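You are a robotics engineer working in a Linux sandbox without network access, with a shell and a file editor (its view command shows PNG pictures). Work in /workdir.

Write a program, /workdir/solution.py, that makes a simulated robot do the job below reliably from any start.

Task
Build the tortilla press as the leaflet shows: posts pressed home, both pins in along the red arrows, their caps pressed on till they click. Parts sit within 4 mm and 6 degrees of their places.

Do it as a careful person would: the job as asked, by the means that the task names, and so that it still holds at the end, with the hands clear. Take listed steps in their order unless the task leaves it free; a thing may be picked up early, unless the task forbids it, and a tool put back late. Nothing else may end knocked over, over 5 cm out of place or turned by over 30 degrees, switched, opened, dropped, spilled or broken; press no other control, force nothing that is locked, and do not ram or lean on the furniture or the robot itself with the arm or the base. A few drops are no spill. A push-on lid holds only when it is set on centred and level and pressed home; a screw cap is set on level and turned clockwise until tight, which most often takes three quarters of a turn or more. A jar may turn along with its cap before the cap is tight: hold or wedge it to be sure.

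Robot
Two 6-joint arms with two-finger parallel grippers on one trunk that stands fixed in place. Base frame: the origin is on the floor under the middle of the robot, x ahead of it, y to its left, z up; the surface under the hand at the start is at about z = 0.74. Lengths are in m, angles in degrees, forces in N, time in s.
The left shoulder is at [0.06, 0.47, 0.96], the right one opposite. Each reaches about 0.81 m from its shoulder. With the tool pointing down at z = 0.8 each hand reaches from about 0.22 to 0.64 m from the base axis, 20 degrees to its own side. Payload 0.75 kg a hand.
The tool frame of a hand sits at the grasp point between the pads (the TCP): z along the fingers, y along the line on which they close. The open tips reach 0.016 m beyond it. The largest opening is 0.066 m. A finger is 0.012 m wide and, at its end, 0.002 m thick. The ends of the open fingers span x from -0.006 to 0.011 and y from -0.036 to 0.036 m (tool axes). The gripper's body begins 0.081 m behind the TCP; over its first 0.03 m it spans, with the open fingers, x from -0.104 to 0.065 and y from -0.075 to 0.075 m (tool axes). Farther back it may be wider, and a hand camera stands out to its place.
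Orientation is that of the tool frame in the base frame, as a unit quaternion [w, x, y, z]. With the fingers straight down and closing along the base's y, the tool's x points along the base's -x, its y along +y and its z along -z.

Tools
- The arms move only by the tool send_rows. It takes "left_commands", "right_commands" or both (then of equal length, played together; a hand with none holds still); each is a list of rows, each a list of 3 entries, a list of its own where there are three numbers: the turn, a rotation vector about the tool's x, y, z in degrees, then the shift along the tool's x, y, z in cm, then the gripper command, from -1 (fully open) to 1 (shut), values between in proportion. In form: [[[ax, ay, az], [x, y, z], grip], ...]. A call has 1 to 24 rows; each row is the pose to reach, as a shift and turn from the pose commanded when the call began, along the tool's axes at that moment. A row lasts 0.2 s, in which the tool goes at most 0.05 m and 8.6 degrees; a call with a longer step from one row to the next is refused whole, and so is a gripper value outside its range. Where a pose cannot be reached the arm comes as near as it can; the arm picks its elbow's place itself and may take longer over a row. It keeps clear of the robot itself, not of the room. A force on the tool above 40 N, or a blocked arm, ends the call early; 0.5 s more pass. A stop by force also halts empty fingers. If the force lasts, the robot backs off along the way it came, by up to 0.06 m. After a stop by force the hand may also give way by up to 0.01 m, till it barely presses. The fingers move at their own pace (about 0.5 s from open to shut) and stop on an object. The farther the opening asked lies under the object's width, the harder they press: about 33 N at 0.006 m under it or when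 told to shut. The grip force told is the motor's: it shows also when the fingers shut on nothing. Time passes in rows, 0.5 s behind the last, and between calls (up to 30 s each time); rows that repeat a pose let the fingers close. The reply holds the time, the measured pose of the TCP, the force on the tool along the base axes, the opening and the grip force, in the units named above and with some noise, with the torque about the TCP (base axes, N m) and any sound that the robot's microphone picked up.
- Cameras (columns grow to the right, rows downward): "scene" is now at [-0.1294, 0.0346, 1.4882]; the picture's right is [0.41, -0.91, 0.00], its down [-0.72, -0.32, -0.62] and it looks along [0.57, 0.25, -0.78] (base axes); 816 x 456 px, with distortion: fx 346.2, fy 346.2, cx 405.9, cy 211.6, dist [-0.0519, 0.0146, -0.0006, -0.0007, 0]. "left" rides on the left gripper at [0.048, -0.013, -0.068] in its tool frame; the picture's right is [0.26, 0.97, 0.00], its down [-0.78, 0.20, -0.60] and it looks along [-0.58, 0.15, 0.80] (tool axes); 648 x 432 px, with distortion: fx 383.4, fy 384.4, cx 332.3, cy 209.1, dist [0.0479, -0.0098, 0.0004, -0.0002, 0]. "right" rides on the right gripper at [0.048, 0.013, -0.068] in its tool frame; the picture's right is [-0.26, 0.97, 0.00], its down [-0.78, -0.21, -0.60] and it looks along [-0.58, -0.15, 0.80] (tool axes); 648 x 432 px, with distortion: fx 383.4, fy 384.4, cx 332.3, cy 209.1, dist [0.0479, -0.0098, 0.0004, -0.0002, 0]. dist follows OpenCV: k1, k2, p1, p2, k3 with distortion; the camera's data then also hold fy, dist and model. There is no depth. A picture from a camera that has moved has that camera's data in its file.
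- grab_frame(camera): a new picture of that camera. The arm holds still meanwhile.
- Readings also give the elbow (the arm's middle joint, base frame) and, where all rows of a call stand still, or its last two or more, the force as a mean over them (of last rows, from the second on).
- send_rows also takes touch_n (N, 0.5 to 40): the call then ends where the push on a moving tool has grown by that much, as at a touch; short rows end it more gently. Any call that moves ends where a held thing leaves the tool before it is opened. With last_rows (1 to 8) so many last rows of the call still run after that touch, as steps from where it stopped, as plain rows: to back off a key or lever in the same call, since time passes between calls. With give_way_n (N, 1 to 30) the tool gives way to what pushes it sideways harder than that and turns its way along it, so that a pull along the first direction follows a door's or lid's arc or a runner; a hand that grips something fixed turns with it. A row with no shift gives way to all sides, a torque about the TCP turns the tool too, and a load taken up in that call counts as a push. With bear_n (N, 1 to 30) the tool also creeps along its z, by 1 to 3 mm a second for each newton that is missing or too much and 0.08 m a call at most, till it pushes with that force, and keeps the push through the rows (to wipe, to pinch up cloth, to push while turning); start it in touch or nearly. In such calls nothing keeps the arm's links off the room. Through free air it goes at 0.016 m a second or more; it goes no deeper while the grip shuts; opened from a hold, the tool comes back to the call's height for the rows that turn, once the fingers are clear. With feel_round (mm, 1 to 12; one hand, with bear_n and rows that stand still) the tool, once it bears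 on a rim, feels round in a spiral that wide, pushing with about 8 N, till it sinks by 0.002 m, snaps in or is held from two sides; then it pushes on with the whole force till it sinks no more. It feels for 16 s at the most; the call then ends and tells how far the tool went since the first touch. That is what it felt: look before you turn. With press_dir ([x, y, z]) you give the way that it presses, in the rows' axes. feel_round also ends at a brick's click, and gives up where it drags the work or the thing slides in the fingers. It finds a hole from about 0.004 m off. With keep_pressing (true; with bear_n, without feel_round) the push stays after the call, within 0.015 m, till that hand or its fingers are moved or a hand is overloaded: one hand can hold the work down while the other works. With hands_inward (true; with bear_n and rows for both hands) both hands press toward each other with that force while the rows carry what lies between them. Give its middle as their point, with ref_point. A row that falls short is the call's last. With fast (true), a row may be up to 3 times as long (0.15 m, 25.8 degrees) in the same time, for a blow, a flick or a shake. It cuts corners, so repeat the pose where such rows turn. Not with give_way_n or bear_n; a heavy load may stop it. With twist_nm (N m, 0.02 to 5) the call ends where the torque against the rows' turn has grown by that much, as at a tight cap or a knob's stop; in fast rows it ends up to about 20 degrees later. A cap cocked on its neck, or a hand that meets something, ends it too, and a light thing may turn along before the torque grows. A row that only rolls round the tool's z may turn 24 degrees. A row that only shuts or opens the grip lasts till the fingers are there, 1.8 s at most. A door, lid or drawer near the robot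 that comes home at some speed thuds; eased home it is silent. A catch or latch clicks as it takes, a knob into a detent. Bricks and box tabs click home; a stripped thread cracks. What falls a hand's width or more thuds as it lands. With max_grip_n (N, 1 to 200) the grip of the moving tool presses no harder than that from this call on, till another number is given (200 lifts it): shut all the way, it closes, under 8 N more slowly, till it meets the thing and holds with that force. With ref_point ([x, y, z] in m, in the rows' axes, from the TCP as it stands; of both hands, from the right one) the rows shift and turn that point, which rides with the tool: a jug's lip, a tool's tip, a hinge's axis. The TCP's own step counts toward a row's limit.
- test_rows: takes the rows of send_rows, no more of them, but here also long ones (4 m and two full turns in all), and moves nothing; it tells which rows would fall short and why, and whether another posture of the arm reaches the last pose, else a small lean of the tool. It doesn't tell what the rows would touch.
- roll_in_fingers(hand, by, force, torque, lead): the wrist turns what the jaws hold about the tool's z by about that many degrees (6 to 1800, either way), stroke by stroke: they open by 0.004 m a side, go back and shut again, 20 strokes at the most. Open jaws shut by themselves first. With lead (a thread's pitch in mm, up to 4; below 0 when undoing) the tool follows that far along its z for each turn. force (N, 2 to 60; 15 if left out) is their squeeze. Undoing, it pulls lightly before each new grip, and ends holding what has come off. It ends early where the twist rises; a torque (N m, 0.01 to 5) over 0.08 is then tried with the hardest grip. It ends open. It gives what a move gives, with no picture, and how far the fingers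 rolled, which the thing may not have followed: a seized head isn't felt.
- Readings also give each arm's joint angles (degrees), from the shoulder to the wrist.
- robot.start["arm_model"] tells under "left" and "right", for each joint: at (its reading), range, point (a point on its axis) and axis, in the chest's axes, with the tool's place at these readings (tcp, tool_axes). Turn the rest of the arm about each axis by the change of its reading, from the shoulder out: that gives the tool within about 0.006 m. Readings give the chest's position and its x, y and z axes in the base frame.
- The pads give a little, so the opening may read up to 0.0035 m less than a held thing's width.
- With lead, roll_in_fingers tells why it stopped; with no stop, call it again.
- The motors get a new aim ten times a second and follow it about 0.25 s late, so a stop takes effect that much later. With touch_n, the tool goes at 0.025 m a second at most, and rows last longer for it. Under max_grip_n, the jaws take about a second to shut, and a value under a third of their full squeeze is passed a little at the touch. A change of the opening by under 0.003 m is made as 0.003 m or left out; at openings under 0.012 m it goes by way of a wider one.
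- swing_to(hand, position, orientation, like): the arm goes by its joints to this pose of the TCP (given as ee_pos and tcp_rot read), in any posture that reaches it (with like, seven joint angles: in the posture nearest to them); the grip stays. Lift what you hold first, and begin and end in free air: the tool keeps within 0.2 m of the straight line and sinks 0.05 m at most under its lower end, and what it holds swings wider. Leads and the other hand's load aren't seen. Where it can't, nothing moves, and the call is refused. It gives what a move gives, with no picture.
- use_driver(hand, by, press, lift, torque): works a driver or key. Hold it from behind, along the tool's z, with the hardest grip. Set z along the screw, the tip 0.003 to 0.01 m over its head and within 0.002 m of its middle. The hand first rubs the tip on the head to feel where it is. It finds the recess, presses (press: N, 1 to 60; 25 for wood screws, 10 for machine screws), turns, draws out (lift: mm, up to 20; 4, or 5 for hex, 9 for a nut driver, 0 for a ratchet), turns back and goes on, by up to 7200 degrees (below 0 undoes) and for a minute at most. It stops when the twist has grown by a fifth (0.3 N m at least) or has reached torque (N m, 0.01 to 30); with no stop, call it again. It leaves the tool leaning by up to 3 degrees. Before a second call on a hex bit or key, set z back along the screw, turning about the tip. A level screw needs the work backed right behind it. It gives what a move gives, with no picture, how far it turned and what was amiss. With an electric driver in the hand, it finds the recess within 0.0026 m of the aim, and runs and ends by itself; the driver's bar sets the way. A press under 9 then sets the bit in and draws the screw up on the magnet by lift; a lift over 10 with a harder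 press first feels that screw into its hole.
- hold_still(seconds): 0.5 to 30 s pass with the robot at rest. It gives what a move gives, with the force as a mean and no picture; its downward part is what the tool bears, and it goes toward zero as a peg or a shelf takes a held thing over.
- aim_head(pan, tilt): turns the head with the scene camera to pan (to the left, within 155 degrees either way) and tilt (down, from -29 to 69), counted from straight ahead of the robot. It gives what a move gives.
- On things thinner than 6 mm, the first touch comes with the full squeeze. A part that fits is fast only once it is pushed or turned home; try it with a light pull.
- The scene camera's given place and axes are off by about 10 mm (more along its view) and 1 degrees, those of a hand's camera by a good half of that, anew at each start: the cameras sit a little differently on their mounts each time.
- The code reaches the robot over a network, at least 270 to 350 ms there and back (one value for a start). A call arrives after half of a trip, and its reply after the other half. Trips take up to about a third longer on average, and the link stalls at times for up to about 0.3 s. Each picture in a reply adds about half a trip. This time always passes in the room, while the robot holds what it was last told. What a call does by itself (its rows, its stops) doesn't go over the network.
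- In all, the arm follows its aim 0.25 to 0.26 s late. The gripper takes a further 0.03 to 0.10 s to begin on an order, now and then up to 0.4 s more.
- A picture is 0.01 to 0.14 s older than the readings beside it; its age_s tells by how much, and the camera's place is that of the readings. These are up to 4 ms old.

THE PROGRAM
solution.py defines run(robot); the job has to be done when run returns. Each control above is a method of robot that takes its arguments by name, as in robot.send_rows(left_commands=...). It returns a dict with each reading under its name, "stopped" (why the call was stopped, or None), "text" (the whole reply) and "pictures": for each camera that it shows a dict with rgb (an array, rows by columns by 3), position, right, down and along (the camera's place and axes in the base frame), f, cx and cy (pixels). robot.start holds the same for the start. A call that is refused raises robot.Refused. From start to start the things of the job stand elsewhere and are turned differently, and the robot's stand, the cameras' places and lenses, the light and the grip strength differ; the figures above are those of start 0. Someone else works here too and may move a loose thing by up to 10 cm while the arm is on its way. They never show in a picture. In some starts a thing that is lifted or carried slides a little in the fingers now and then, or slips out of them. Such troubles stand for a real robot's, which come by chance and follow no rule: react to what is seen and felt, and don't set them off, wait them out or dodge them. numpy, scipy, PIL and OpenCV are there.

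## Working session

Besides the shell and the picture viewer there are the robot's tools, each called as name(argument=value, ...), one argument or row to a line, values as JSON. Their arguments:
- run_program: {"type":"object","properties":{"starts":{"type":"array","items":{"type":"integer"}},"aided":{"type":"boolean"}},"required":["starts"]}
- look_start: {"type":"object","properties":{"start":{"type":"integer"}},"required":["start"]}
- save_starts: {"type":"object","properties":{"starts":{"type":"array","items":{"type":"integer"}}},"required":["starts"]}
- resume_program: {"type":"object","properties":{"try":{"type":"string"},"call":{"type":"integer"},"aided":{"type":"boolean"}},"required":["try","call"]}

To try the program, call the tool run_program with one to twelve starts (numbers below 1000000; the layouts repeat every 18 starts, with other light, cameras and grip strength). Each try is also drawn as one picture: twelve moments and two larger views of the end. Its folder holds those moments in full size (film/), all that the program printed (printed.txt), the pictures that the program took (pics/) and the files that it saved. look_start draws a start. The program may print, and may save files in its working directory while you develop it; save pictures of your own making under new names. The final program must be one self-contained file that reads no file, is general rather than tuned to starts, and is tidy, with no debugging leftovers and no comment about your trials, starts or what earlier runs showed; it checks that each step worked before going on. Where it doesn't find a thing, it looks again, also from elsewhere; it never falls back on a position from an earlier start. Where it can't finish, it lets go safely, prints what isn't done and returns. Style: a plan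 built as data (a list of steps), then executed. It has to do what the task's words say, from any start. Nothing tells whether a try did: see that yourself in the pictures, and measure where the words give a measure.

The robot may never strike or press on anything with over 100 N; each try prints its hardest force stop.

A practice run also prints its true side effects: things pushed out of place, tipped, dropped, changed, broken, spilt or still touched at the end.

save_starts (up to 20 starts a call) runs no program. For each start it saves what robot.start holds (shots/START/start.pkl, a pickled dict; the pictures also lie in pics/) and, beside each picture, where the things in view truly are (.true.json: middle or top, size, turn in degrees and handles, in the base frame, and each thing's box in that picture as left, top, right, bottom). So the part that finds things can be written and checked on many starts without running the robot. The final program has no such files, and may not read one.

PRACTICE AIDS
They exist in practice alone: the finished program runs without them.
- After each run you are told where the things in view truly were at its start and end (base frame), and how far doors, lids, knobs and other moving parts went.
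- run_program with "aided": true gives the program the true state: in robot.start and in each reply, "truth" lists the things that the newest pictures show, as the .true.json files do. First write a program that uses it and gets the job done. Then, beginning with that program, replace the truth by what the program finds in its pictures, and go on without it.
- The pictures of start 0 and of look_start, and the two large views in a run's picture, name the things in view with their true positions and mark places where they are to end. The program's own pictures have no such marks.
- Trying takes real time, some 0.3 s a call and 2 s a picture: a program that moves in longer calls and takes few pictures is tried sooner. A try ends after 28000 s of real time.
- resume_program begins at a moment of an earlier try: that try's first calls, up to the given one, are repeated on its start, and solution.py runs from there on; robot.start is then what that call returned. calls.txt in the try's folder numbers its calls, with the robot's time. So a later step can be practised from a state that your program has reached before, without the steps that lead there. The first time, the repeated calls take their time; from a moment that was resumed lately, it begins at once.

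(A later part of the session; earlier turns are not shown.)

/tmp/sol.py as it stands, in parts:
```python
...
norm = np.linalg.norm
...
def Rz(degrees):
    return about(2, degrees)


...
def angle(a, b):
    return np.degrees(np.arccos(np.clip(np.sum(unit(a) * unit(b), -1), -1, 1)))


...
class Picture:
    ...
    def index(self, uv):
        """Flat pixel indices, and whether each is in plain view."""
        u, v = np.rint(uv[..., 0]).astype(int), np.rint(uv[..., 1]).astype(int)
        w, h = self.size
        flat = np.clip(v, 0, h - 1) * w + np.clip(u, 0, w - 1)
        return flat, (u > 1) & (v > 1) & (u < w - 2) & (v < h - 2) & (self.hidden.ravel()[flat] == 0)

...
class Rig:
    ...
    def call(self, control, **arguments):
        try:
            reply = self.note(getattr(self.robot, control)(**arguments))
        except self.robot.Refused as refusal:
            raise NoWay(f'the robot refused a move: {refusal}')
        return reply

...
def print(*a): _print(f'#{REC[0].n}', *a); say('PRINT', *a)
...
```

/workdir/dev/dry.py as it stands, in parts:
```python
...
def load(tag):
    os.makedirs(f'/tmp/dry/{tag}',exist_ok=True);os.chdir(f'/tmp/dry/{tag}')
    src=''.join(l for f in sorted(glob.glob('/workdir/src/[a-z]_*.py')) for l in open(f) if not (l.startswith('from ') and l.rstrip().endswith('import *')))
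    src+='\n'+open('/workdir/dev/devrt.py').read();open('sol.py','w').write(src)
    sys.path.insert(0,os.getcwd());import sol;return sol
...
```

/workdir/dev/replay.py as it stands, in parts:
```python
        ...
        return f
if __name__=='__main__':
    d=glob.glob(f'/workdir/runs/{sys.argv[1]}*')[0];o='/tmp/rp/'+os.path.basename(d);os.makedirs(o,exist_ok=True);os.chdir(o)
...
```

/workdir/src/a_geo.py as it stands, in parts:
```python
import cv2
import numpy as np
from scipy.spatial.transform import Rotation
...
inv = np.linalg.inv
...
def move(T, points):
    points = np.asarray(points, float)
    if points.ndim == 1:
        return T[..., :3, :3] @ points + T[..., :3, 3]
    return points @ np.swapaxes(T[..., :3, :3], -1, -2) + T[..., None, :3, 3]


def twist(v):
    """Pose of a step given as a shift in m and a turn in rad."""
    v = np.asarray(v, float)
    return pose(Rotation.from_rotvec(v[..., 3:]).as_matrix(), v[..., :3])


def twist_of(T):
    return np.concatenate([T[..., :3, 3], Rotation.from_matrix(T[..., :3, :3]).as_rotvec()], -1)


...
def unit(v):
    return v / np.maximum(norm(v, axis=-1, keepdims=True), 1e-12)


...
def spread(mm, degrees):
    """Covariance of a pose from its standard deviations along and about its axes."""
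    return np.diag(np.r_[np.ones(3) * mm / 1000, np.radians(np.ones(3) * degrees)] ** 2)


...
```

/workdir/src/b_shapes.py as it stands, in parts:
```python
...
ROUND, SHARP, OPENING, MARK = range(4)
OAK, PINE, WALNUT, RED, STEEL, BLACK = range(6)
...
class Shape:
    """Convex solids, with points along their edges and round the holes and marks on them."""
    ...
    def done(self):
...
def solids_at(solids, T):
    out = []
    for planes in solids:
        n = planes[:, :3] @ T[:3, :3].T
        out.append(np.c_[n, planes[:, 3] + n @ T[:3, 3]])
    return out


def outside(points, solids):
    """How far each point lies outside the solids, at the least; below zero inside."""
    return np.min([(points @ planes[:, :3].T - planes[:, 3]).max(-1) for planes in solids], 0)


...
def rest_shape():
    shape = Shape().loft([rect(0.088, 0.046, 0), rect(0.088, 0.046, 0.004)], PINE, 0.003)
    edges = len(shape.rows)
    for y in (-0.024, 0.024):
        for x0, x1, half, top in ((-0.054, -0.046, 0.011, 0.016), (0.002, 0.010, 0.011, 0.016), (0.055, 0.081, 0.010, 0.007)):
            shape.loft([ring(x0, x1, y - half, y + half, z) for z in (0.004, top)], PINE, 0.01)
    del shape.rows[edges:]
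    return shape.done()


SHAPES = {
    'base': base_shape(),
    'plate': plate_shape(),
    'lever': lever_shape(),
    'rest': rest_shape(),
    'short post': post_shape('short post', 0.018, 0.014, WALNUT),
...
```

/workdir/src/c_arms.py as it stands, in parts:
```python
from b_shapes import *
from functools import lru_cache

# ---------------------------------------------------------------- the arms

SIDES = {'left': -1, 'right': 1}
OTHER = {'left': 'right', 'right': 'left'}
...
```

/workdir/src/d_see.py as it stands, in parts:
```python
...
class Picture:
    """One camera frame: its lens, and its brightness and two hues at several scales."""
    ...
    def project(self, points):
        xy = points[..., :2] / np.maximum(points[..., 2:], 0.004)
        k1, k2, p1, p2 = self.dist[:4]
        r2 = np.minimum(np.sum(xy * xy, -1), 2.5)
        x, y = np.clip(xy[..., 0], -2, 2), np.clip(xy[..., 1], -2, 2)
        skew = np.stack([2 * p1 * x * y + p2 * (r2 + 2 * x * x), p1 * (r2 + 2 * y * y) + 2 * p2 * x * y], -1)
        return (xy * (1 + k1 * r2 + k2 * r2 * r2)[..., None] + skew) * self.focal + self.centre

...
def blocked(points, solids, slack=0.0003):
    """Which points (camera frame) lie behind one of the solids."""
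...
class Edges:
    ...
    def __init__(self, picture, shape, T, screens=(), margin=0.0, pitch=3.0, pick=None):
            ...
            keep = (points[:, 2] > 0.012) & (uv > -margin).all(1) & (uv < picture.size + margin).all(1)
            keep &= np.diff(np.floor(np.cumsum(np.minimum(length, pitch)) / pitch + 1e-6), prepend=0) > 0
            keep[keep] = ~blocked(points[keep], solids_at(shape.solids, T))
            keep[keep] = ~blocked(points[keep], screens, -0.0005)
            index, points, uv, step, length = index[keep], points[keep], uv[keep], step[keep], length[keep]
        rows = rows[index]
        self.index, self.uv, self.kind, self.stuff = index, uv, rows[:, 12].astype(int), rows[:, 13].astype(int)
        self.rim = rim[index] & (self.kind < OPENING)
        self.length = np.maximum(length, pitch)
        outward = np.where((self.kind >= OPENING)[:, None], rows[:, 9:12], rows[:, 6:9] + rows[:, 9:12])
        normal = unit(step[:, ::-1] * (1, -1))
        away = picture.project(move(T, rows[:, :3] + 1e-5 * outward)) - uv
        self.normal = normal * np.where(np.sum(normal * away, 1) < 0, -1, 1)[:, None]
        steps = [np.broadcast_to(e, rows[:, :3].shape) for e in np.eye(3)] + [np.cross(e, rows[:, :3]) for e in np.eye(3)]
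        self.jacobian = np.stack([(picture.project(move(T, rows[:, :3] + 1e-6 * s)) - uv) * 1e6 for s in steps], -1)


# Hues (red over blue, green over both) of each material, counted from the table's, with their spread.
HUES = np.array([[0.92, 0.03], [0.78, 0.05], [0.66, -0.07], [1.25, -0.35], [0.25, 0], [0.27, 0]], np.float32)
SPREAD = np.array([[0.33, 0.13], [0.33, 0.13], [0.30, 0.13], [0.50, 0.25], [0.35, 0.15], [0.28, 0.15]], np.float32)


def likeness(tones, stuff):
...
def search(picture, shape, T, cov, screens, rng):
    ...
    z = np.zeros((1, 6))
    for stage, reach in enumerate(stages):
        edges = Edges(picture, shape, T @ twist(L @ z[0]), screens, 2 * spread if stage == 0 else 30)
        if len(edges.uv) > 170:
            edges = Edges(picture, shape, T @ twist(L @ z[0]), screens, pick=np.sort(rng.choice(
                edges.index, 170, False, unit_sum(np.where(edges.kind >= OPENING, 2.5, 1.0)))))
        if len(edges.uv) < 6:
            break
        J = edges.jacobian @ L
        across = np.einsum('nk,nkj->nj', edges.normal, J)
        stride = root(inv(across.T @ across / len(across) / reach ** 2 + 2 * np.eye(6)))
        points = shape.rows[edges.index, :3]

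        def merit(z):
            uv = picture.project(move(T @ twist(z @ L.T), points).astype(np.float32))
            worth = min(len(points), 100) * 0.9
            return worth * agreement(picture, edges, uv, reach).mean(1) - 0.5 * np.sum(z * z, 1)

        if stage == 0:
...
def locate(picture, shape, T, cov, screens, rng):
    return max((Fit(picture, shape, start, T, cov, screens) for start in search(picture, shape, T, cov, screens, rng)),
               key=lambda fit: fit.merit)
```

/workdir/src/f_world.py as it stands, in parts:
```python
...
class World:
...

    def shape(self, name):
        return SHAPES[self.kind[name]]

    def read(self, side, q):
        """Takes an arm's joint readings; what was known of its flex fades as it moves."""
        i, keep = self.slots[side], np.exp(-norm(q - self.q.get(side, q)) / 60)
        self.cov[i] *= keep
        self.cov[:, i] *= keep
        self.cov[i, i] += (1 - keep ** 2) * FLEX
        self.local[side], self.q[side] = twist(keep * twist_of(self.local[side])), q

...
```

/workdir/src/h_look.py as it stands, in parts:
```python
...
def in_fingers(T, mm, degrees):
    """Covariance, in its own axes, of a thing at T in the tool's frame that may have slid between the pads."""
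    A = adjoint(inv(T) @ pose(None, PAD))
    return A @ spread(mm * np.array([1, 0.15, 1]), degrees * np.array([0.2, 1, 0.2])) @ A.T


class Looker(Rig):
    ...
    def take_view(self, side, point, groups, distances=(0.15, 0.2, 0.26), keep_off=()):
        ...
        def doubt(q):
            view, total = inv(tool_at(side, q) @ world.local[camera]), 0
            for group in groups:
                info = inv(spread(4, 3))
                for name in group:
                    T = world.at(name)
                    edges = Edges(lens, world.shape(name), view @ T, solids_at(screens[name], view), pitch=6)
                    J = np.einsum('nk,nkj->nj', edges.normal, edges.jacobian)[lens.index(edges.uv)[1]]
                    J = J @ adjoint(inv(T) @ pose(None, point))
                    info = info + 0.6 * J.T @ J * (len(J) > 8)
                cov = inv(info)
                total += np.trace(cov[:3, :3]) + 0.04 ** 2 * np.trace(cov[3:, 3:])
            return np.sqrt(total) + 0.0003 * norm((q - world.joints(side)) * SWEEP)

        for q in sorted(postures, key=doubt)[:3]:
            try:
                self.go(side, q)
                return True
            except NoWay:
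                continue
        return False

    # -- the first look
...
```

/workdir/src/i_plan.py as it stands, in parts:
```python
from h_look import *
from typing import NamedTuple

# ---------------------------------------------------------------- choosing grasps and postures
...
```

```bash
cd /workdir; cp -r src /tmp/src_010; python3 - <<'E'
import re
def sub(f,a,b,n=1):
    p='/workdir/src/'+f;s=open(p).read();assert s.count(a)>=1,(f,a);assert n==0 or s.count(a)==n,(f,a,s.count(a));open(p,'w').write(s.replace(a,b))
# imports
sub('a_geo.py','import cv2\n','from functools import lru_cache\nfrom typing import NamedTuple\n\nimport cv2\n')
sub('c_arms.py','from functools import lru_cache\n','')
sub('i_plan.py','from typing import NamedTuple\n','')
# shapes
sub('b_shapes.py','(0.055, 0.081, 0.010, 0.007)','(0.055, 0.083, 0.012, 0.0078)')
sub('b_shapes.py','''def outside(points, solids):''','''def combined(bodies):
    """One shape made of several, which are given as pairs of a pose and a shape."""
    whole = Shape()
    for T, shape in bodies:
        whole.solids += solids_at(shape.solids, T)
        whole.corners += [move(T, corners) for corners in shape.corners]
        directions = shape.rows[:, 3:12].reshape(-1, 3, 3) @ T[:3, :3].T
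        whole.rows += list(np.c_[move(T, shape.rows[:, :3]), directions.reshape(-1, 9), shape.rows[:, 12:]])
    return whole.done()


def outside(points, solids):''')
# seeing
sub('d_see.py','''        self.length = np.maximum(length, pitch)
''','''        self.length, self.scale = np.maximum(length, pitch), picture.focal[0] / np.maximum(1000 * points[:, 2], 12)
''')
sub('d_see.py','''        self.jacobian = np.stack([(picture.project(move(T, rows[:, :3] + 1e-6 * s)) - uv) * 1e6 for s in steps], -1)
''','''        self.jacobian = np.stack([(picture.project(move(T, rows[:, :3] + 1e-6 * s)) - uv) * 1e6 for s in steps], -1)
        self.across = np.einsum('nk,nkj->nj', self.normal, self.jacobian)
        self.behind = 2 * move(T, rows[:, :3] + 0.001 * unit(outward))

    def trust(self):
        """What each point's offset is worth: close up, the shape's own errors count for more than the pixels."""
        return np.minimum(self.length, 12) / (3 + self.scale ** 3 * np.where(self.stuff == STEEL, 2.0, 0.5))
''')
sub('d_see.py','''        J = edges.jacobian @ L
        across = np.einsum('nk,nkj->nj', edges.normal, J)
''','''        across = edges.across @ L
''')
sub('d_see.py','''            J = np.einsum('nk,nkj->nj', edges.normal, edges.jacobian)
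            off = twist_of(inv(prior) @ self.T)
            step = np.zeros(6)
            for _ in range(4):
                miss = found - J @ step
                near = 1 / (1 + (miss / soft) ** 2) ** 2
                w = np.clip(1.6 * strength - 0.25, 0, 1) * near * np.minimum(edges.length, 12) / 12 / 0.5 ** 2
                self.info = J.T @ (J * w[:, None])
                self.pull = J.T @ (w * found)
                step = np.linalg.solve(self.info + precision, self.pull - precision @ off)
            self.T = self.T @ twist(step)
            self.pull = self.pull - self.info @ step
        good = np.clip(2.5 * strength - 0.25, 0, 1) / (1 + (miss / 1.3) ** 4)
        count = seen * np.where(edges.rim | (edges.kind >= OPENING), 1, 0.4) * edges.length / 3
''','''            J, off, miss = edges.across, twist_of(inv(prior) @ self.T), found
            slack = np.hypot(1, 0.2 * edges.scale)
            for _ in range(4):
                sure = np.clip(1.6 * strength - 0.25, 0, 1) / (1 + (miss / soft / slack) ** 2) ** 2
                w = sure * np.minimum(edges.length, 12) / 3 / slack ** 2
                step = np.linalg.solve(J.T @ (J * w[:, None]) + precision, J.T @ (w * found) - precision @ off)
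                miss = found - J @ step
            self.T = self.T @ twist(step)
        w = sure * edges.trust()
        self.info, self.pull = J.T @ (J * w[:, None]), J.T @ (w * miss)
        good = np.clip(2.5 * strength - 0.25, 0, 1) / (1 + (miss / 1.3 / slack) ** 4)
        plain = edges.rim & ~blocked(edges.behind, solids_at(shape.solids, self.T))
        count = seen * np.where(plain | (edges.kind >= OPENING), 1, 0.4) * edges.length / 3
''')
# world
sub('f_world.py','''    def shape(self, name):
        return SHAPES[self.kind[name]]
''','''    def shape(self, name):
        return SHAPES[self.kind[name]]

    def whole(self, name, kind):
        """The shape of a thing with all that rides on it."""
        riders = [(self.local[rider], self.shape(rider)) for rider in self.riders(name)]
        return combined([(np.eye(4), SHAPES[kind])] + riders) if riders else SHAPES[kind]
''')
E
cat > /tmp/ev.py <<'E'
import sys,pickle,json,importlib; sys.path.insert(0,sys.argv[1])
from h_look import *
np.set_printoptions(suppress=True,precision=1,linewidth=160)
out=[]
for run in ('010_start23','010_start27'):
  D=pickle.load(open(f'/tmp/rp/{run}.pkl','rb'));last=None
  for e in D:
    if e['result'] is None or e['camera']=='scene' or e['parent'] not in SIDES: continue
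    if last!=e['file']:
        dd=json.load(open(e['file'][:-3]+'json'));dd['rgb']=cv2.imread(e['file'])[:,:,::-1].copy();p=Picture(dd,e['table']);p.table=e['table'];last=e['file']
        p.hidden=np.unpackbits(e['hidden'])[:p.hidden.size].reshape(p.hidden.shape)
    rng=np.random.default_rng(0);cov=e['cov']+spread(.4,.3)
    f=locate(p,SHAPES[e['kind']],e['T'],cov,e['screens'],rng)
    g=locate(p,SHAPES[e['kind']],e['T'],cov+in_fingers(e['local'],6,12),e['screens'],rng)
    out.append((run,e['n'],e['camera']==e['parent'],e['kind'],f.seen,f.share,g.seen,g.share,g.merit-f.merit,twist_of(inv(f.T)@g.T)*[1e3,1e3,1e3,57,57,57]))
pickle.dump(out,open(sys.argv[2],'wb'))
for k in SHAPES:
  for own in (True,False):
    s=[o[5] for o in out if o[3]==k and o[2]==own]
    if s: print(k,own,len(s),np.percentile(s,[0,10,50,90])*100)
E
export OMP_NUM_THREADS=1; python3 /tmp/ev.py /tmp/src_010 /tmp/ev0.pkl > /tmp/e0.txt & python3 /tmp/ev.py /workdir/src /tmp/ev1.pkl > /tmp/e1.txt; wait; paste /tmp/e0.txt /tmp/e1.txt
```

```text
plate True 12 [59.1 60.5 68.2 78.1]	plate True 12 [73.9 77.2 79.3 87.1]
plate False 8 [75.4 81.4 85.4 89.4]	plate False 8 [77.  85.2 89.9 92.4]
lever True 26 [70.1 82.1 89.  98.4]	lever True 26 [75.9 86.4 92.  99.2]
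lever False 22 [76.4 79.4 82.8 87.4]	lever False 22 [77.  80.2 83.6 88.1]
short post True 28 [69.  69.2 86.7 90.6]	short post True 28 [69.1 69.3 90.7 96.9]
short post False 18 [86.9 88.9 92.  95.5]	short post False 18 [87.9 89.8 93.8 96.8]
tall post True 23 [67.6 69.6 81.6 93. ]	tall post True 23 [71.1 74.3 87.  95.2]
tall post False 11 [73.4 73.9 85.4 92.7]	tall post False 11 [73.9 74.4 85.8 93.4]
pin True 71 [17.1 60.2 77.1 99.3]	pin True 71 [20.3 68.4 79.4 99.5]
pin False 63 [ 7.5 38.1 77.2 87. ]	pin False 63 [ 8.5 38.2 78.1 88.1]
cap True 18 [22.1 64.9 92.9 98.5]	cap True 18 [24.1 67.  94.6 99. ]
cap False 9 [55.6 69.9 75.2 90.2]	cap False 9 [57.4 70.6 76.1 90.8]
```

```bash
cd /workdir; diff -rq src /tmp/src_010; python3 - <<'E'
import pickle,numpy as np
np.set_printoptions(suppress=True,precision=1,linewidth=160)
for o in pickle.load(open('/tmp/ev1.pkl','rb')):
    if o[8]>3 and (abs(o[9][:3]).max()>1 or abs(o[9][4:]).max()>1.5 or (o[3] not in('pin','cap') and abs(o[9][3])>1.5)): print(o[0][-2:],o[1],'own' if o[2] else 'obs',o[3],f'{o[4]:.0f} {o[5]:.2f} -> {o[6]:.0f} {o[7]:.2f} gain {o[8]:.1f}',o[9])
E
```

```text
Files src/a_geo.py and /tmp/src_010/a_geo.py differ
Files src/b_shapes.py and /tmp/src_010/b_shapes.py differ
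Files src/c_arms.py and /tmp/src_010/c_arms.py differ
Files src/d_see.py and /tmp/src_010/d_see.py differ
Files src/f_world.py and /tmp/src_010/f_world.py differ
Files src/i_plan.py and /tmp/src_010/i_plan.py differ
23 312 own pin 154 0.79 -> 159 0.86 gain 8.9 [-2.4 -0.4  1.8 -0.1  0.6  0.1]
23 325 obs pin 141 0.84 -> 147 0.90 gain 16.1 [ 2.7 -0.8 -1.9  0.2 -2.8  0.8]
23 341 obs pin 90 0.83 -> 89 0.90 gain 3.8 [ 0.6  0.7 -0.2 -0.   0.5  3.7]
23 365 obs pin 97 0.81 -> 97 0.89 gain 4.5 [ 1.7 -0.7  2.3  0.1 -6.8 -2.8]
23 368 obs pin 99 0.78 -> 99 0.89 gain 5.7 [ 1.7 -0.9  2.5  0.2 -7.5 -2.9]
23 376 obs pin 101 0.79 -> 99 0.88 gain 3.7 [ 2.  -0.8  2.7  0.1 -7.2 -2.9]
23 433 obs cap 59 0.81 -> 58 0.88 gain 3.1 [ 0.5  0.1  0.1 -0.1  4.4  0.4]
23 434 own cap 75 0.92 -> 77 1.00 gain 5.4 [ 1.3 -0.1  0.  -0.5 -3.  -0.8]
23 488 own lever 233 0.76 -> 233 0.82 gain 8.7 [ 0.2 -0.8 -1.3  0.5 -0.4  0. ]
23 524 own lever 235 0.87 -> 237 0.92 gain 6.7 [ 0.2 -1.4 -1.   0.4 -0.3  0. ]
23 530 own lever 244 0.88 -> 247 0.90 gain 4.2 [ 0.  -1.5 -0.4  0.2 -0.1  0. ]
23 633 obs pin 115 0.70 -> 113 0.78 gain 5.7 [ 4.1 -0.2  0.2  0.   0.2  0.2]
23 634 own pin 96 0.58 -> 96 0.83 gain 14.5 [-3.7 -0.3 -1.2 -0.  -0.6  0.2]
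23 656 own pin 77 0.78 -> 75 0.90 gain 7.8 [-2.4  0.1 -0.3 -0.  -2.  -1.8]
23 665 obs pin 213 0.08 -> 215 0.41 gain 30.9 [  6.2 -24.4 -12.3  -0.5  -5.2   9.1]
23 682 own pin 64 0.20 -> 63 0.64 gain 16.1 [ 3.3 -4.5 -1.2  0.  -0.7  1.8]
23 685 obs pin 98 0.47 -> 109 0.89 gain 27.1 [-6.1 -1.1 -2.1  0.2  8.3  3.6]
27 330 obs pin 110 0.74 -> 101 0.85 gain 9.8 [-5.7 -2.1 -0.9 -0.6  0.1 -1. ]
27 331 own pin 122 0.69 -> 126 0.85 gain 15.1 [-2.1  0.5 -7.8  0.4 -3.   0.2]
27 338 obs pin 111 0.48 -> 113 0.78 gain 24.0 [ 0.2  0.3  6.5 -0.8  4.5 -0.1]
27 339 own pin 124 0.90 -> 123 0.91 gain 6.3 [ 0.4 -0.2  1.5  0.1  0.7  0. ]
27 346 obs pin 112 0.56 -> 112 0.80 gain 20.7 [ 3.7  0.1  4.1 -1.8  3.2 -0. ]
27 347 own pin 129 0.83 -> 123 0.92 gain 11.2 [ 3.9 -0.4  9.8 -4.4 -4.2 -0.6]
27 350 own pin 128 0.82 -> 131 0.85 gain 8.5 [-0.9  0.4 -2.1  2.6  1.1  0.4]
27 357 obs pin 113 0.84 -> 111 0.82 gain 10.9 [-0.7  1.  -0.1 -7.5 -1.  -0.3]
27 358 own pin 130 0.72 -> 132 0.80 gain 9.3 [-1.6  0.4 -4.9 -2.3 -3.   0. ]
27 360 obs pin 112 0.80 -> 110 0.80 gain 11.7 [-0.4  1.3  1.1  1.7  0.9 -0.7]
27 361 own pin 128 0.81 -> 127 0.96 gain 14.7 [ 3.9 -0.8  9.  -7.2 -7.3 -1.6]
27 369 own pin 129 0.83 -> 137 0.83 gain 6.7 [-0.8 -0.1 -0.1 -5.8  6.9  1.6]
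27 371 obs pin 122 0.82 -> 112 0.84 gain 10.4 [-2.8  0.2  0.1 -1.1  0.1 -0.3]
27 372 own pin 128 0.78 -> 135 0.82 gain 7.7 [-1.3  0.7 -3.5  1.5 -2.4 -0.6]
27 374 obs pin 116 0.48 -> 112 0.86 gain 31.7 [-1.6  0.4 -6.9 -1.4  0.3 -1. ]
27 375 own pin 131 0.76 -> 138 0.84 gain 9.3 [-1.5  0.3 -2.2  3.4  5.4  2.3]
27 378 obs pin 113 0.17 -> 118 0.88 gain 49.1 [ 1.8 -1.2  4.4 -2.4 -5.3 -1.8]
27 379 own pin 131 0.69 -> 134 0.85 gain 13.2 [-1.8  0.8 -5.4  3.3 -3.2  0. ]
27 383 own pin 131 0.77 -> 126 0.92 gain 12.1 [ 4.6 -1.7  8.9  1.2 -8.7 -1.1]
27 385 obs pin 122 0.40 -> 122 0.79 gain 33.3 [-3.8  0.1 -5.6  1.4 -2.8 -1.9]
27 386 own pin 132 0.76 -> 128 0.85 gain 7.5 [ 4.7 -2.   9.3  1.2 -7.5 -0.3]
27 390 obs pin 119 0.34 -> 115 0.86 gain 44.5 [-1.1  0.7 -5.2 -0.3 -2.6 -1.7]
27 391 own pin 132 0.74 -> 128 0.87 gain 9.9 [ 4.3 -0.8  8.6 -2.3 -7.7 -1.7]
27 398 obs pin 124 0.47 -> 122 0.80 gain 28.3 [ 0.6 -0.6  4.1  1.6  3.5 -0.5]
27 399 own pin 132 0.69 -> 123 0.92 gain 15.8 [ 3.5 -1.2  6.7 -2.  -9.3 -1.5]
27 403 obs pin 113 0.49 -> 117 0.89 gain 35.7 [-1.8  0.8 -4.6  1.4 -0.3 -0.1]
27 404 own pin 132 0.76 -> 124 0.89 gain 9.6 [ 3.5 -1.5  6.7 -3.  -4.1  0.5]
27 406 obs pin 118 0.44 -> 117 0.93 gain 42.7 [ 0.2  1.  -4.8  1.  -3.  -1.2]
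27 407 own pin 134 0.68 -> 124 0.92 gain 17.5 [ 3.3 -1.7  5.8  0.2 -9.  -1.5]
27 410 obs pin 120 0.48 -> 117 0.86 gain 30.8 [-2.1  0.7 -4.7 -0.2  0.  -0.6]
27 411 own pin 118 0.71 -> 127 0.87 gain 17.3 [ 0.5 -1.3  8.  -3.5 -8.7 -0.8]
27 417 obs pin 119 0.34 -> 114 0.94 gain 48.0 [-2.2  0.5 -4.   2.9  3.7  0.5]
27 418 own pin 133 0.69 -> 128 0.91 gain 17.3 [ 3.1 -2.2  5.5 -1.3 -8.2 -1.7]
27 423 obs pin 118 0.88 -> 114 0.91 gain 14.9 [-2.8 -0.7 -0.6 -0.9  0.3 -0.4]
27 424 own pin 134 0.67 -> 127 0.91 gain 16.7 [ 3.3 -2.1  5.6 -5.9 -8.6 -1.7]
27 426 obs pin 117 0.43 -> 115 0.92 gain 41.2 [-0.5  2.  -4.3  3.3 -3.2 -1.1]
27 427 own pin 129 0.84 -> 126 0.92 gain 8.8 [ 1.6 -1.5  2.2  8.7 -6.1 -2.6]
27 437 obs pin 121 0.38 -> 108 0.96 gain 41.1 [-4.7  1.1 -3.3  3.7  3.3  0.7]
27 438 own pin 131 0.85 -> 123 0.95 gain 10.3 [ 0.8 -0.3  0.8  6.8 -7.7 -3.4]
27 443 own pin 125 0.88 -> 126 0.96 gain 7.0 [ 0.9 -0.4  1.2 -3.3 -6.  -2.6]
27 452 obs pin 88 0.88 -> 91 0.89 gain 4.0 [-3.7 -1.1 -0.7  0.9  0.2 -0.5]
27 483 own cap 89 0.37 -> 102 0.91 gain 32.5 [ -5.2  -0.1  -2.9  -0.1 -16.8   0.1]
27 487 own cap 81 0.24 -> 74 1.00 gain 32.2 [  0.7  -0.7  -1.3  -1.1 -24.3   1.1]
27 507 own cap 86 0.91 -> 85 0.98 gain 6.5 [ 0.2  0.8 -0.2 -1.3 -1.9 -4. ]
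27 510 obs cap 56 0.57 -> 55 0.73 gain 6.8 [-0.1 -1.5 -0.2  0.2 -0.4  5.3]
27 559 own cap 60 0.80 -> 60 0.92 gain 3.2 [-4.1 -0.5  0.4 -0.  -0.7 -2.8]
27 563 obs cap 56 0.75 -> 57 0.78 gain 11.5 [-0.3 -0.5  0.7  0.5 -1.9  0.6]
27 564 own cap 59 0.81 -> 61 0.96 gain 6.8 [-4.4 -0.6  0.5  0.7 -1.4 -3.7]
27 568 own cap 59 0.80 -> 59 0.94 gain 3.9 [-3.5 -0.5  0.5 -0.5  0.2 -2.7]
27 575 obs cap 56 0.74 -> 57 0.74 gain 7.3 [-0.5 -0.9  0.8  2.3 -2.8  1.2]
27 576 own cap 63 0.80 -> 61 0.95 gain 6.0 [-3.7 -0.5  0.5  0.4 -0.1 -3.3]
27 635 obs lever 225 0.86 -> 225 0.89 gain 3.0 [ 1.1  0.5 -1.  -0.2 -1.  -0.1]
27 677 own pin 153 0.73 -> 169 0.85 gain 19.0 [-1.4  0.4  1.8  0.3 -4.2  0.9]
27 681 obs pin 37 0.48 -> 36 0.93 gain 11.4 [ 2.   0.9 -3.4  0.1 -2.4 -0.1]
27 682 own pin 168 0.72 -> 158 0.73 gain 7.8 [ 0.2 -0.1 -0.5 -0.4  4.2 -0.9]
27 684 obs pin 36 0.54 -> 38 0.93 gain 8.6 [ 2.4  0.1 -3.1  0.3 -4.8 -0.1]
27 685 own pin 171 0.55 -> 152 0.71 gain 12.7 [-2.9  0.2  1.8 -0.   6.4 -1.3]
27 689 obs pin 36 0.39 -> 39 0.93 gain 12.4 [ 1.2 -0.  -2.   0.4 -6.8 -0.2]
27 690 own pin 174 0.61 -> 152 0.72 gain 7.1 [-1.1  0.1  2.3  0.7  5.8 -1. ]
27 697 obs pin 35 0.35 -> 36 0.97 gain 13.7 [  1.1   0.3  -0.6   0.8 -11.5   0. ]
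27 698 own pin 185 0.63 -> 176 0.72 gain 8.6 [-1.4  0.3  3.6  0.7  3.8 -0.4]
27 700 obs pin 39 0.82 -> 39 0.92 gain 7.9 [ 1.2  0.4 -1.  -0.5 -1.2 -0.2]
27 704 obs pin 36 0.63 -> 37 0.90 gain 6.1 [ 1.8  0.  -1.7 -0.6 -2.1 -0.1]
27 708 obs pin 36 0.48 -> 38 0.93 gain 10.3 [ 1.8  0.1 -1.2  0.2 -4.7 -0. ]
27 716 obs pin 35 0.53 -> 38 0.92 gain 9.0 [ 2.1  0.3  1.1 -0.2 -9.6  0.1]
27 717 own pin 192 0.72 -> 184 0.71 gain 7.0 [ 0.3 -0.1 -0.8 -1.8  2.3 -0.5]
27 719 obs pin 39 0.92 -> 39 0.96 gain 8.6 [ 1.2 -0.2 -0.2 -0.3 -0.7 -0.4]
27 720 own pin 193 0.73 -> 184 0.72 gain 7.0 [ 0.3 -0.1 -0.8 -0.6  2.4 -0.5]
27 727 obs pin 35 0.61 -> 37 0.91 gain 7.5 [ 1.9  0.6 -1.3  0.7 -3.2 -0.2]
27 735 obs pin 35 0.64 -> 34 0.94 gain 8.6 [ 0.6 -0.4 -0.1  0.2 -2.8 -0.4]
```

```bash
cd /workdir; cat > dev/fitview.py <<'E'
# usage: fitview.py run:call[:name] ... -> /tmp/a.png, crops with the narrow (green/magenta) fit
import sys,pickle,json; sys.path.insert(0,'/workdir/src')
from h_look import *
def picture(e):
    dd=json.load(open(e['file'][:-3]+'json'));dd['rgb']=cv2.imread(e['file'])[:,:,::-1].copy();p=Picture(dd,e['table']);p.table=e['table']
    p.hidden=np.unpackbits(e['hidden'])[:p.hidden.size].reshape(p.hidden.shape);return p
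DS={}
def entry(run,n,name):
    if run not in DS: DS[run]=pickle.load(open(f'/tmp/rp/{run}.pkl','rb'))
    return [e for e in DS[run] if e['n']==n and name in e['name']][-1]
def crop(p,f,text,size=(420,400)):
    uv=f.edges.uv;uv=uv[p.index(uv)[1]];c=(uv.min(0)+uv.max(0))/2;k=min(4,.85*min(np.array(size)/(uv.max(0)-uv.min(0))))
    M=np.array([[-k,0,size[0]/2+k*c[0]],[0,-k,size[1]/2+k*c[1]]]);im=cv2.warpAffine(cv2.convertScaleAbs(p.rgb[:,:,::-1],alpha=1.4),M,size,flags=cv2.INTER_CUBIC)
    for q,g in zip(f.edges.uv,f.good):
        x,y=np.rint(M@np.r_[q,1]).astype(int)
        if 0<=x<size[0] and 0<=y<size[1]: im[y:y+2,x:x+2]=(0,255,0) if g>.4 else (255,0,255)
    cv2.putText(im,text,(3,14),0,.5,(0,255,255),1);return im
def sheet(ims,cols=4):
    ims+=[0*ims[0]]*(-len(ims)%cols);cv2.imwrite('/tmp/a.png',np.vstack([np.hstack(ims[i:i+cols]) for i in range(0,len(ims),cols)]))
if __name__=='__main__':
    ims=[]
    for a in sys.argv[1:]:
        r,n,name=a.split(':');e=entry(r,int(n),name);p=picture(e)
        cov=e['cov']+spread(.4,.3)+(in_fingers(e['local'],6,12) if e['parent'] in SIDES else 0)
        f=locate(p,SHAPES[e['kind']],e['T'],cov,e['screens'],np.random.default_rng(0));ims.append(crop(p,f,f'{a[4:]} {f.share:.2f}'))
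    sheet(ims)
E
python3 dev/fitview.py 010_start27:{331,407,406,677,690,697}:pin 010_start23:{634,368}:pin
```

```text
(no output)
```

View /tmp/a.png

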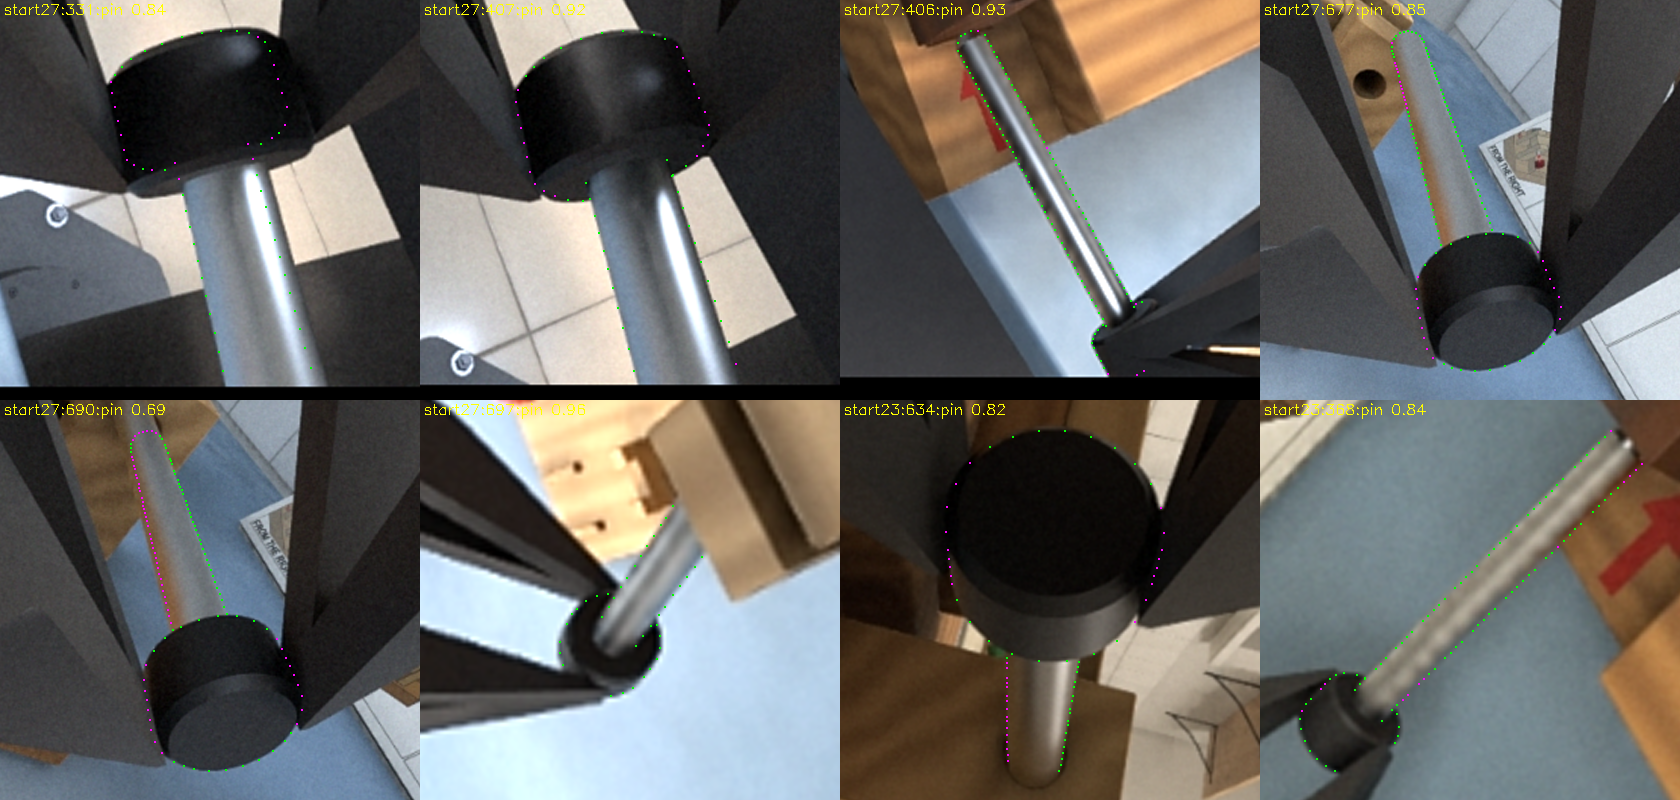

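```bash
cd /workdir; cat > /tmp/tr.py <<'E'
import sys,pickle; sys.path.insert(0,'/workdir/src')
from h_look import *
np.set_printoptions(suppress=True,precision=1,linewidth=160)
for run,rng_ in (('010_start27',(300,460)),('010_start27',(660,740)),('010_start23',(300,400)),('010_start23',(585,640))):
  D=pickle.load(open(f'/tmp/rp/{run}.pkl','rb'));row=[]
  for e in D:
    if e['kind']!='pin' or e['parent'] not in SIDES or e['camera']!=e['parent'] or not rng_[0]<e['n']<rng_[1] or not e['truth']: continue
    W=e['cam']@e['after'];H=e['cam']@e['hand'];c=move(W,(.042,0,0))
    t=min((x for x in e['truth'] if 'pin' in x['name']),key=lambda x:norm(x['centre']-c))
    best=[]
    for s in (1,-1):
        a=move(Rz(t['yaw']),np.array([np.sin(np.radians(t['tilt'])),0,s*np.cos(np.radians(t['tilt']))]));best.append(a)
    at=best[0]@H[:3,:3];ae=W[:3,0]@H[:3,:3]
    pit=lambda a:np.degrees(np.arctan2(a[0],a[2]))
    row.append(f"{e['n']}:{pit(at):.0f}/{pit(ae):.0f}(t{t['tilt']})")
  print(run,' '.join(row))
E
python3 /tmp/tr.py
```

```text
010_start27 323:61/76(t90) 326:-17/76(t92) 331:-16/78(t91) 339:-19/78(t92) 347:-15/79(t90) 350:-15/77(t90) 358:-13/80(t89) 361:-17/78(t92) 369:-12/73(t90) 372:-12/83(t89) 375:-18/73(t93) 379:-1/81(t85) 383:-10/85(t90) 386:-11/85(t90) 391:-15/82(t93) 399:-12/89(t91) 404:-16/87(t95) 407:-17/87(t95) 411:-14/90(t93) 418:-18/90(t96) 424:-15/91(t95) 427:-16/84(t95) 435:-7/91(t90) 438:-16/87(t96) 443:-8/86(t91) 448:-4/87(t90) 453:-5/85(t90)
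010_start27 674:-87/-75(t87) 677:5/-79(t86) 682:9/-76(t89) 685:7/-74(t87) 690:7/-75(t87) 698:-4/-81(t84) 701:-3/-84(t84) 705:3/-81(t89) 709:1/-79(t87) 717:-4/-82(t85) 720:-4/-85(t85) 728:-0/-87(t89) 736:-7/-87(t86) 739:-7/-91(t86)
010_start23 312:-88/-74(t90) 322:-71/-74(t65) 332:-136/-119(t66) 336:79/-119(t115) 348:66/-29(t117) 353:61/-29(t89) 358:67/-32(t90) 362:77/-32(t92) 366:61/-30(t90) 369:62/-31(t90) 377:54/-35(t89) 382:76/-35(t93) 386:61/-36(t91) 389:62/-36(t91) 395:59/-36(t91) 398:59/-36(t91)
010_start23 589:-91/-90(t90) 599:-12/-90(t131) 609:-75/-1(t133) 614:-91/-1(t90) 619:-90/-1(t87) 627:-90/-1(t87) 634:-90/-5(t87)
```

```bash
cd /workdir; cat > /tmp/tr.py <<'E'
import sys,pickle; sys.path.insert(0,'/workdir/src')
from h_look import *
np.set_printoptions(suppress=True,precision=1,linewidth=160)
for run,rng_ in (('010_start27',(300,460)),('010_start27',(660,740)),('010_start23',(300,400)),('010_start23',(585,650))):
  D=pickle.load(open(f'/tmp/rp/{run}.pkl','rb'));row=[]
  for e in D:
    if e['kind']!='pin' or e['parent'] not in SIDES or not rng_[0]<e['n']<rng_[1] or not e['truth']: continue
    W=e['cam']@e['after'];H=e['cam']@e['hand'];c=move(W,(.042,0,0))
    ts=[x for x in e['truth'] if 'pin' in x['name'] and norm(x['centre']-c)<.02]
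    if not ts: continue
    t=ts[0];ae=W[:3,0]@H[:3,:3];pit=np.degrees(np.arctan2(ae[0],ae[2]))
    d=t['tilt']-angle(W[:3,0],Z); s=np.sign(np.cross(H[:3,1],W[:3,0])@-Z)
    row.append(f"{e['n']}{'o' if e['camera']!=e['parent'] else ''}:{pit:.0f}>{pit+s*d:.0f}({angle(W[:3,0],Z):.0f}/{t['tilt']})")
  print(run,' '.join(row))
E
python3 /tmp/tr.py
```

```text
010_start27 323:76>75(88/90) 326:76>75(91/92) 330o:75>75(91/91) 331:78>75(88/91) 338o:75>75(93/93) 339:78>76(90/92) 346o:77>79(92/90) 347:79>78(90/90) 349o:78>78(91/90) 350:77>78(91/90) 357o:78>78(89/89) 358:80>78(88/89) 360o:78>78(92/92) 361:78>78(91/92) 368o:79>79(90/90) 369:73>77(95/90) 371o:79>79(89/89) 372:83>80(86/89) 374o:79>79(93/93) 375:73>78(97/93) 378o:79>79(86/85) 379:81>80(84/85) 382o:81>83(91/90) 383:85>82(87/90) 385o:81>82(91/90) 386:85>82(87/90) 390o:82>81(92/93) 391:82>81(92/93) 398o:81>82(91/91) 399:89>83(85/91) 403o:82>83(96/95) 404:87>84(92/95) 406o:83>83(95/95) 407:87>83(92/95) 410o:83>83(93/93) 411:90>84(87/93) 417o:82>83(96/96) 418:90>84(90/96) 423o:83>84(96/95) 424:91>85(89/95) 426o:84>84(95/95) 427:84>84(95/95) 434o:84>83(90/90) 435:91>85(84/90) 437o:84>84(96/96) 438:87>84(93/96) 442o:86>86(92/91) 443:86>86(91/91) 448:87>86(89/90) 452o:85>86(90/90) 453:85>86(90/90)
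010_start27 674:-75>-81(94/87) 677:-79>-80(87/86) 681o:-82>-81(88/89) 682:-76>-79(92/89) 684o:-81>-81(86/87) 685:-74>-78(91/87) 689o:-81>-79(85/87) 690:-75>-78(89/87) 697o:-87>-85(83/84) 698:-81>-84(87/84) 700o:-85>-85(84/84) 701:-84>-85(86/84) 704o:-86>-85(89/89) 705:-81>-84(92/89) 708o:-86>-85(86/87) 709:-79>-83(90/87) 716o:-89>-88(84/85) 717:-82>-85(88/85) 719o:-89>-87(83/85) 720:-85>-87(86/85) 727o:-89>-88(88/89) 728:-87>-87(90/89) 735o:-93>-93(86/86) 736:-87>-91(90/86) 738o:-93>-92(86/86) 739:-91>-92(87/86)
010_start23 312:-74>-75(91/90) 322:-74>-76(67/65) 325o:-76>-76(66/65) 327o:-76>-75(64/65) 332:-119>-118(65/66) 336:-119>-119(115/115) 339o:-118>-118(115/115) 341o:-119>-118(115/115) 348:-29>-27(115/117) 353:-29>-30(89/89) 357o:-32>-29(88/90) 358:-32>-29(88/90) 361o:-32>-29(90/92) 362:-32>-29(90/92) 365o:-30>-32(91/90) 366:-30>-32(91/90) 368o:-31>-32(91/90) 369:-31>-32(91/90) 376o:-38>-33(84/89) 377:-35>-32(86/89) 381o:-35>-32(90/93) 382:-35>-32(90/93) 385o:-42>-36(85/91) 386:-36>-35(90/91) 388o:-36>-35(90/91) 389:-36>-35(90/91) 394o:-43>-36(85/91) 395:-36>-35(90/91) 397o:-36>-35(90/91) 398:-36>-35(90/91)
010_start23 589:-90>-90(89/90) 599:-90>-90(131/131) 602o:-90>-90(131/131) 604o:-90>-90(131/131) 609:-1>-2(132/133) 614:-1>-1(90/90) 618o:-1>-1(87/87) 619:-1>-1(87/87) 626o:-1>-1(87/87) 627:-1>-1(87/87) 633o:1>0(87/87) 634:-5>-6(87/87)
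```

```bash
cd /workdir; cat > /tmp/tr2.py <<'E'
import sys,pickle; sys.path.insert(0,'/workdir/src')
from h_look import *
for run in ('010_start23','010_start27'):
  D=pickle.load(open(f'/tmp/rp/{run}.pkl','rb'));row=[];last=None
  for e in D:
    if e['kind']!='base' or not e['truth'] or e['result'] is None: continue
    W=e['cam']@e['after'];t=[x for x in e['truth'] if 'base' in x['name']]
    if not t: continue
    s=f"{angle(W[:3,2],Z):.0f}/{t[0]['tilt']} z{1e3*W[2,3]-740:.0f}/{1e3*t[0]['centre'][2]-757:.0f}"
    if s!=last: row.append(f"{e['n']}: {s}")
    last=s
  print(run,' | '.join(row))
E
python3 /tmp/tr2.py; grep -E '^#(4[3-9][0-9]|5[0-9][0-9]) .*base:' runs/010_start23/log.txt | awk '{$1=$1};1' | grep -E 'su [0-9]{2}|False' | head
```

```text
010_start23 6: 2/0 z6/0 | 8: 1/0 z-1/0 | 10: 1/0 z-4/0 | 13: 1/0 z-3/0 | 15: 1/0 z7/0 | 17: 1/0 z-2/0 | 43: 0/0 z0/0 | 45: 0/0 z-1/0 | 55: 0/0 z1/0 | 58: 1/0 z0/0 | 60: 0/0 z1/0 | 68: 0/0 z-0/0 | 70: 0/0 z0/0 | 92: 0/0 z-0/0 | 97: 0/0 z-1/0 | 106: 0/0 z-0/0 | 129: 0/0 z1/0 | 132: 0/0 z-0/0 | 165: 0/0 z1/0 | 169: 0/0 z-1/0 | 170: 0/0 z-0/0 | 173: 0/0 z0/0 | 174: 0/0 z-0/0 | 229: 0/0 z0/0 | 233: 0/0 z1/0 | 234: 0/0 z0/0 | 239: 0/0 z-0/0 | 252: 0/0 z0/0 | 253: 0/0 z-1/0 | 256: 0/0 z-0/0 | 275: 0/0 z-1/0 | 283: 0/0 z-0/0 | 353: 0/0 z-1/0 | 357: 0/0 z-0/0 | 362: 0/0 z0/0 | 365: 0/0 z-0/0 | 433: 0/0 z1/0 | 434: 0/0 z-0/0 | 448: 0/0 z1/0 | 455: 0/0 z-0/0 | 492: 0/0 z0/0 | 493: 0/0 z-0/0 | 500: 0/0 z0/0 | 501: 0/0 z-0/0 | 614: 2/0 z-0/0 | 618: 1/0 z0/0 | 619: 2/0 z-0/0 | 626: 1/0 z0/0 | 627: 2/0 z0/0 | 633: 1/0 z0/0 | 634: 2/0 z-0/0 | 643: 2/0 z0/0 | 644: 2/0 z3/0 | 647: 1/0 z0/0 | 674: 0/27 z1/49 | 677: 0/34 z1/50 | 696: 0/31 z1/42 | 699: 0/3 z1/7 | 702: 0/3 z-0/7 | 704: 4/3 z4/7 | 714: 1/3 z0/8 | 716: 2/3 z1/8
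010_start27 6: 3/0 z-1/0 | 8: 1/0 z3/0 | 10: 0/0 z1/0 | 13: 3/0 z3/0 | 15: 0/0 z3/0 | 22: 0/0 z-1/0 | 24: 0/0 z0/0 | 35: 0/0 z-2/0 | 37: 0/0 z-0/0 | 54: 0/0 z-2/0 | 55: 0/0 z-0/0 | 64: 0/0 z0/0 | 66: 0/0 z-0/0 | 75: 0/0 z0/0 | 77: 0/0 z-0/0 | 78: 0/0 z0/0 | 85: 0/0 z-0/0 | 86: 0/0 z0/0 | 88: 0/0 z-0/0 | 89: 0/0 z0/0 | 96: 0/0 z-0/0 | 97: 0/0 z0/0 | 107: 0/0 z-0/0 | 151: 0/0 z1/0 | 152: 0/0 z0/0 | 159: 0/0 z-0/0 | 160: 0/0 z0/0 | 162: 0/0 z-0/0 | 163: 0/0 z0/0 | 174: 0/0 z-0/0 | 175: 0/0 z0/0 | 200: 0/0 z2/0 | 204: 1/0 z-3/0 | 205: 0/0 z0/0 | 212: 1/0 z-1/0 | 213: 0/0 z-0/0 | 224: 1/0 z-2/0 | 225: 0/0 z0/0 | 228: 0/0 z-0/0 | 243: 0/0 z1/0 | 247: 0/0 z-0/0 | 248: 0/0 z1/0 | 251: 0/0 z0/0 | 287: 1/0 z-1/0 | 292: 0/0 z-0/0 | 298: 0/0 z-1/0 | 299: 0/0 z-0/0 | 308: 0/0 z-1/0 | 309: 0/0 z-0/0 | 330: 1/0 z-1/0 | 346: 0/0 z-1/0 | 398: 1/0 z-2/0 | 403: 0/0 z-2/0 | 406: 1/0 z-2/0 | 410: 0/0 z-2/0 | 417: 0/0 z-1/0 | 434: 0/0 z-0/0 | 446: 1/0 z1/0 | 452: 0/0 z-1/0 | 460: 0/0 z0/0 | 564: 1/0 z0/0 | 568: 1/0 z-0/0 | 575: 1/0 z0/0 | 592: 1/0 z1/0 | 597: 0/0 z-0/0 | 598: 1/0 z0/0 | 615: 0/0 z1/0 | 619: 0/0 z0/0 | 635: 0/0 z1/0 | 636: 0/0 z0/0 | 697: 1/0 z-0/0 | 700: 0/0 z-0/0 | 704: 0/0 z0/0 | 716: 1/0 z-0/0 | 719: 0/0 z-0/0 | 735: 0/0 z0/0 | 753: 0/0 z1/0 | 764: 0/0 z0/0 | 779: 0/0 z1/0
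```

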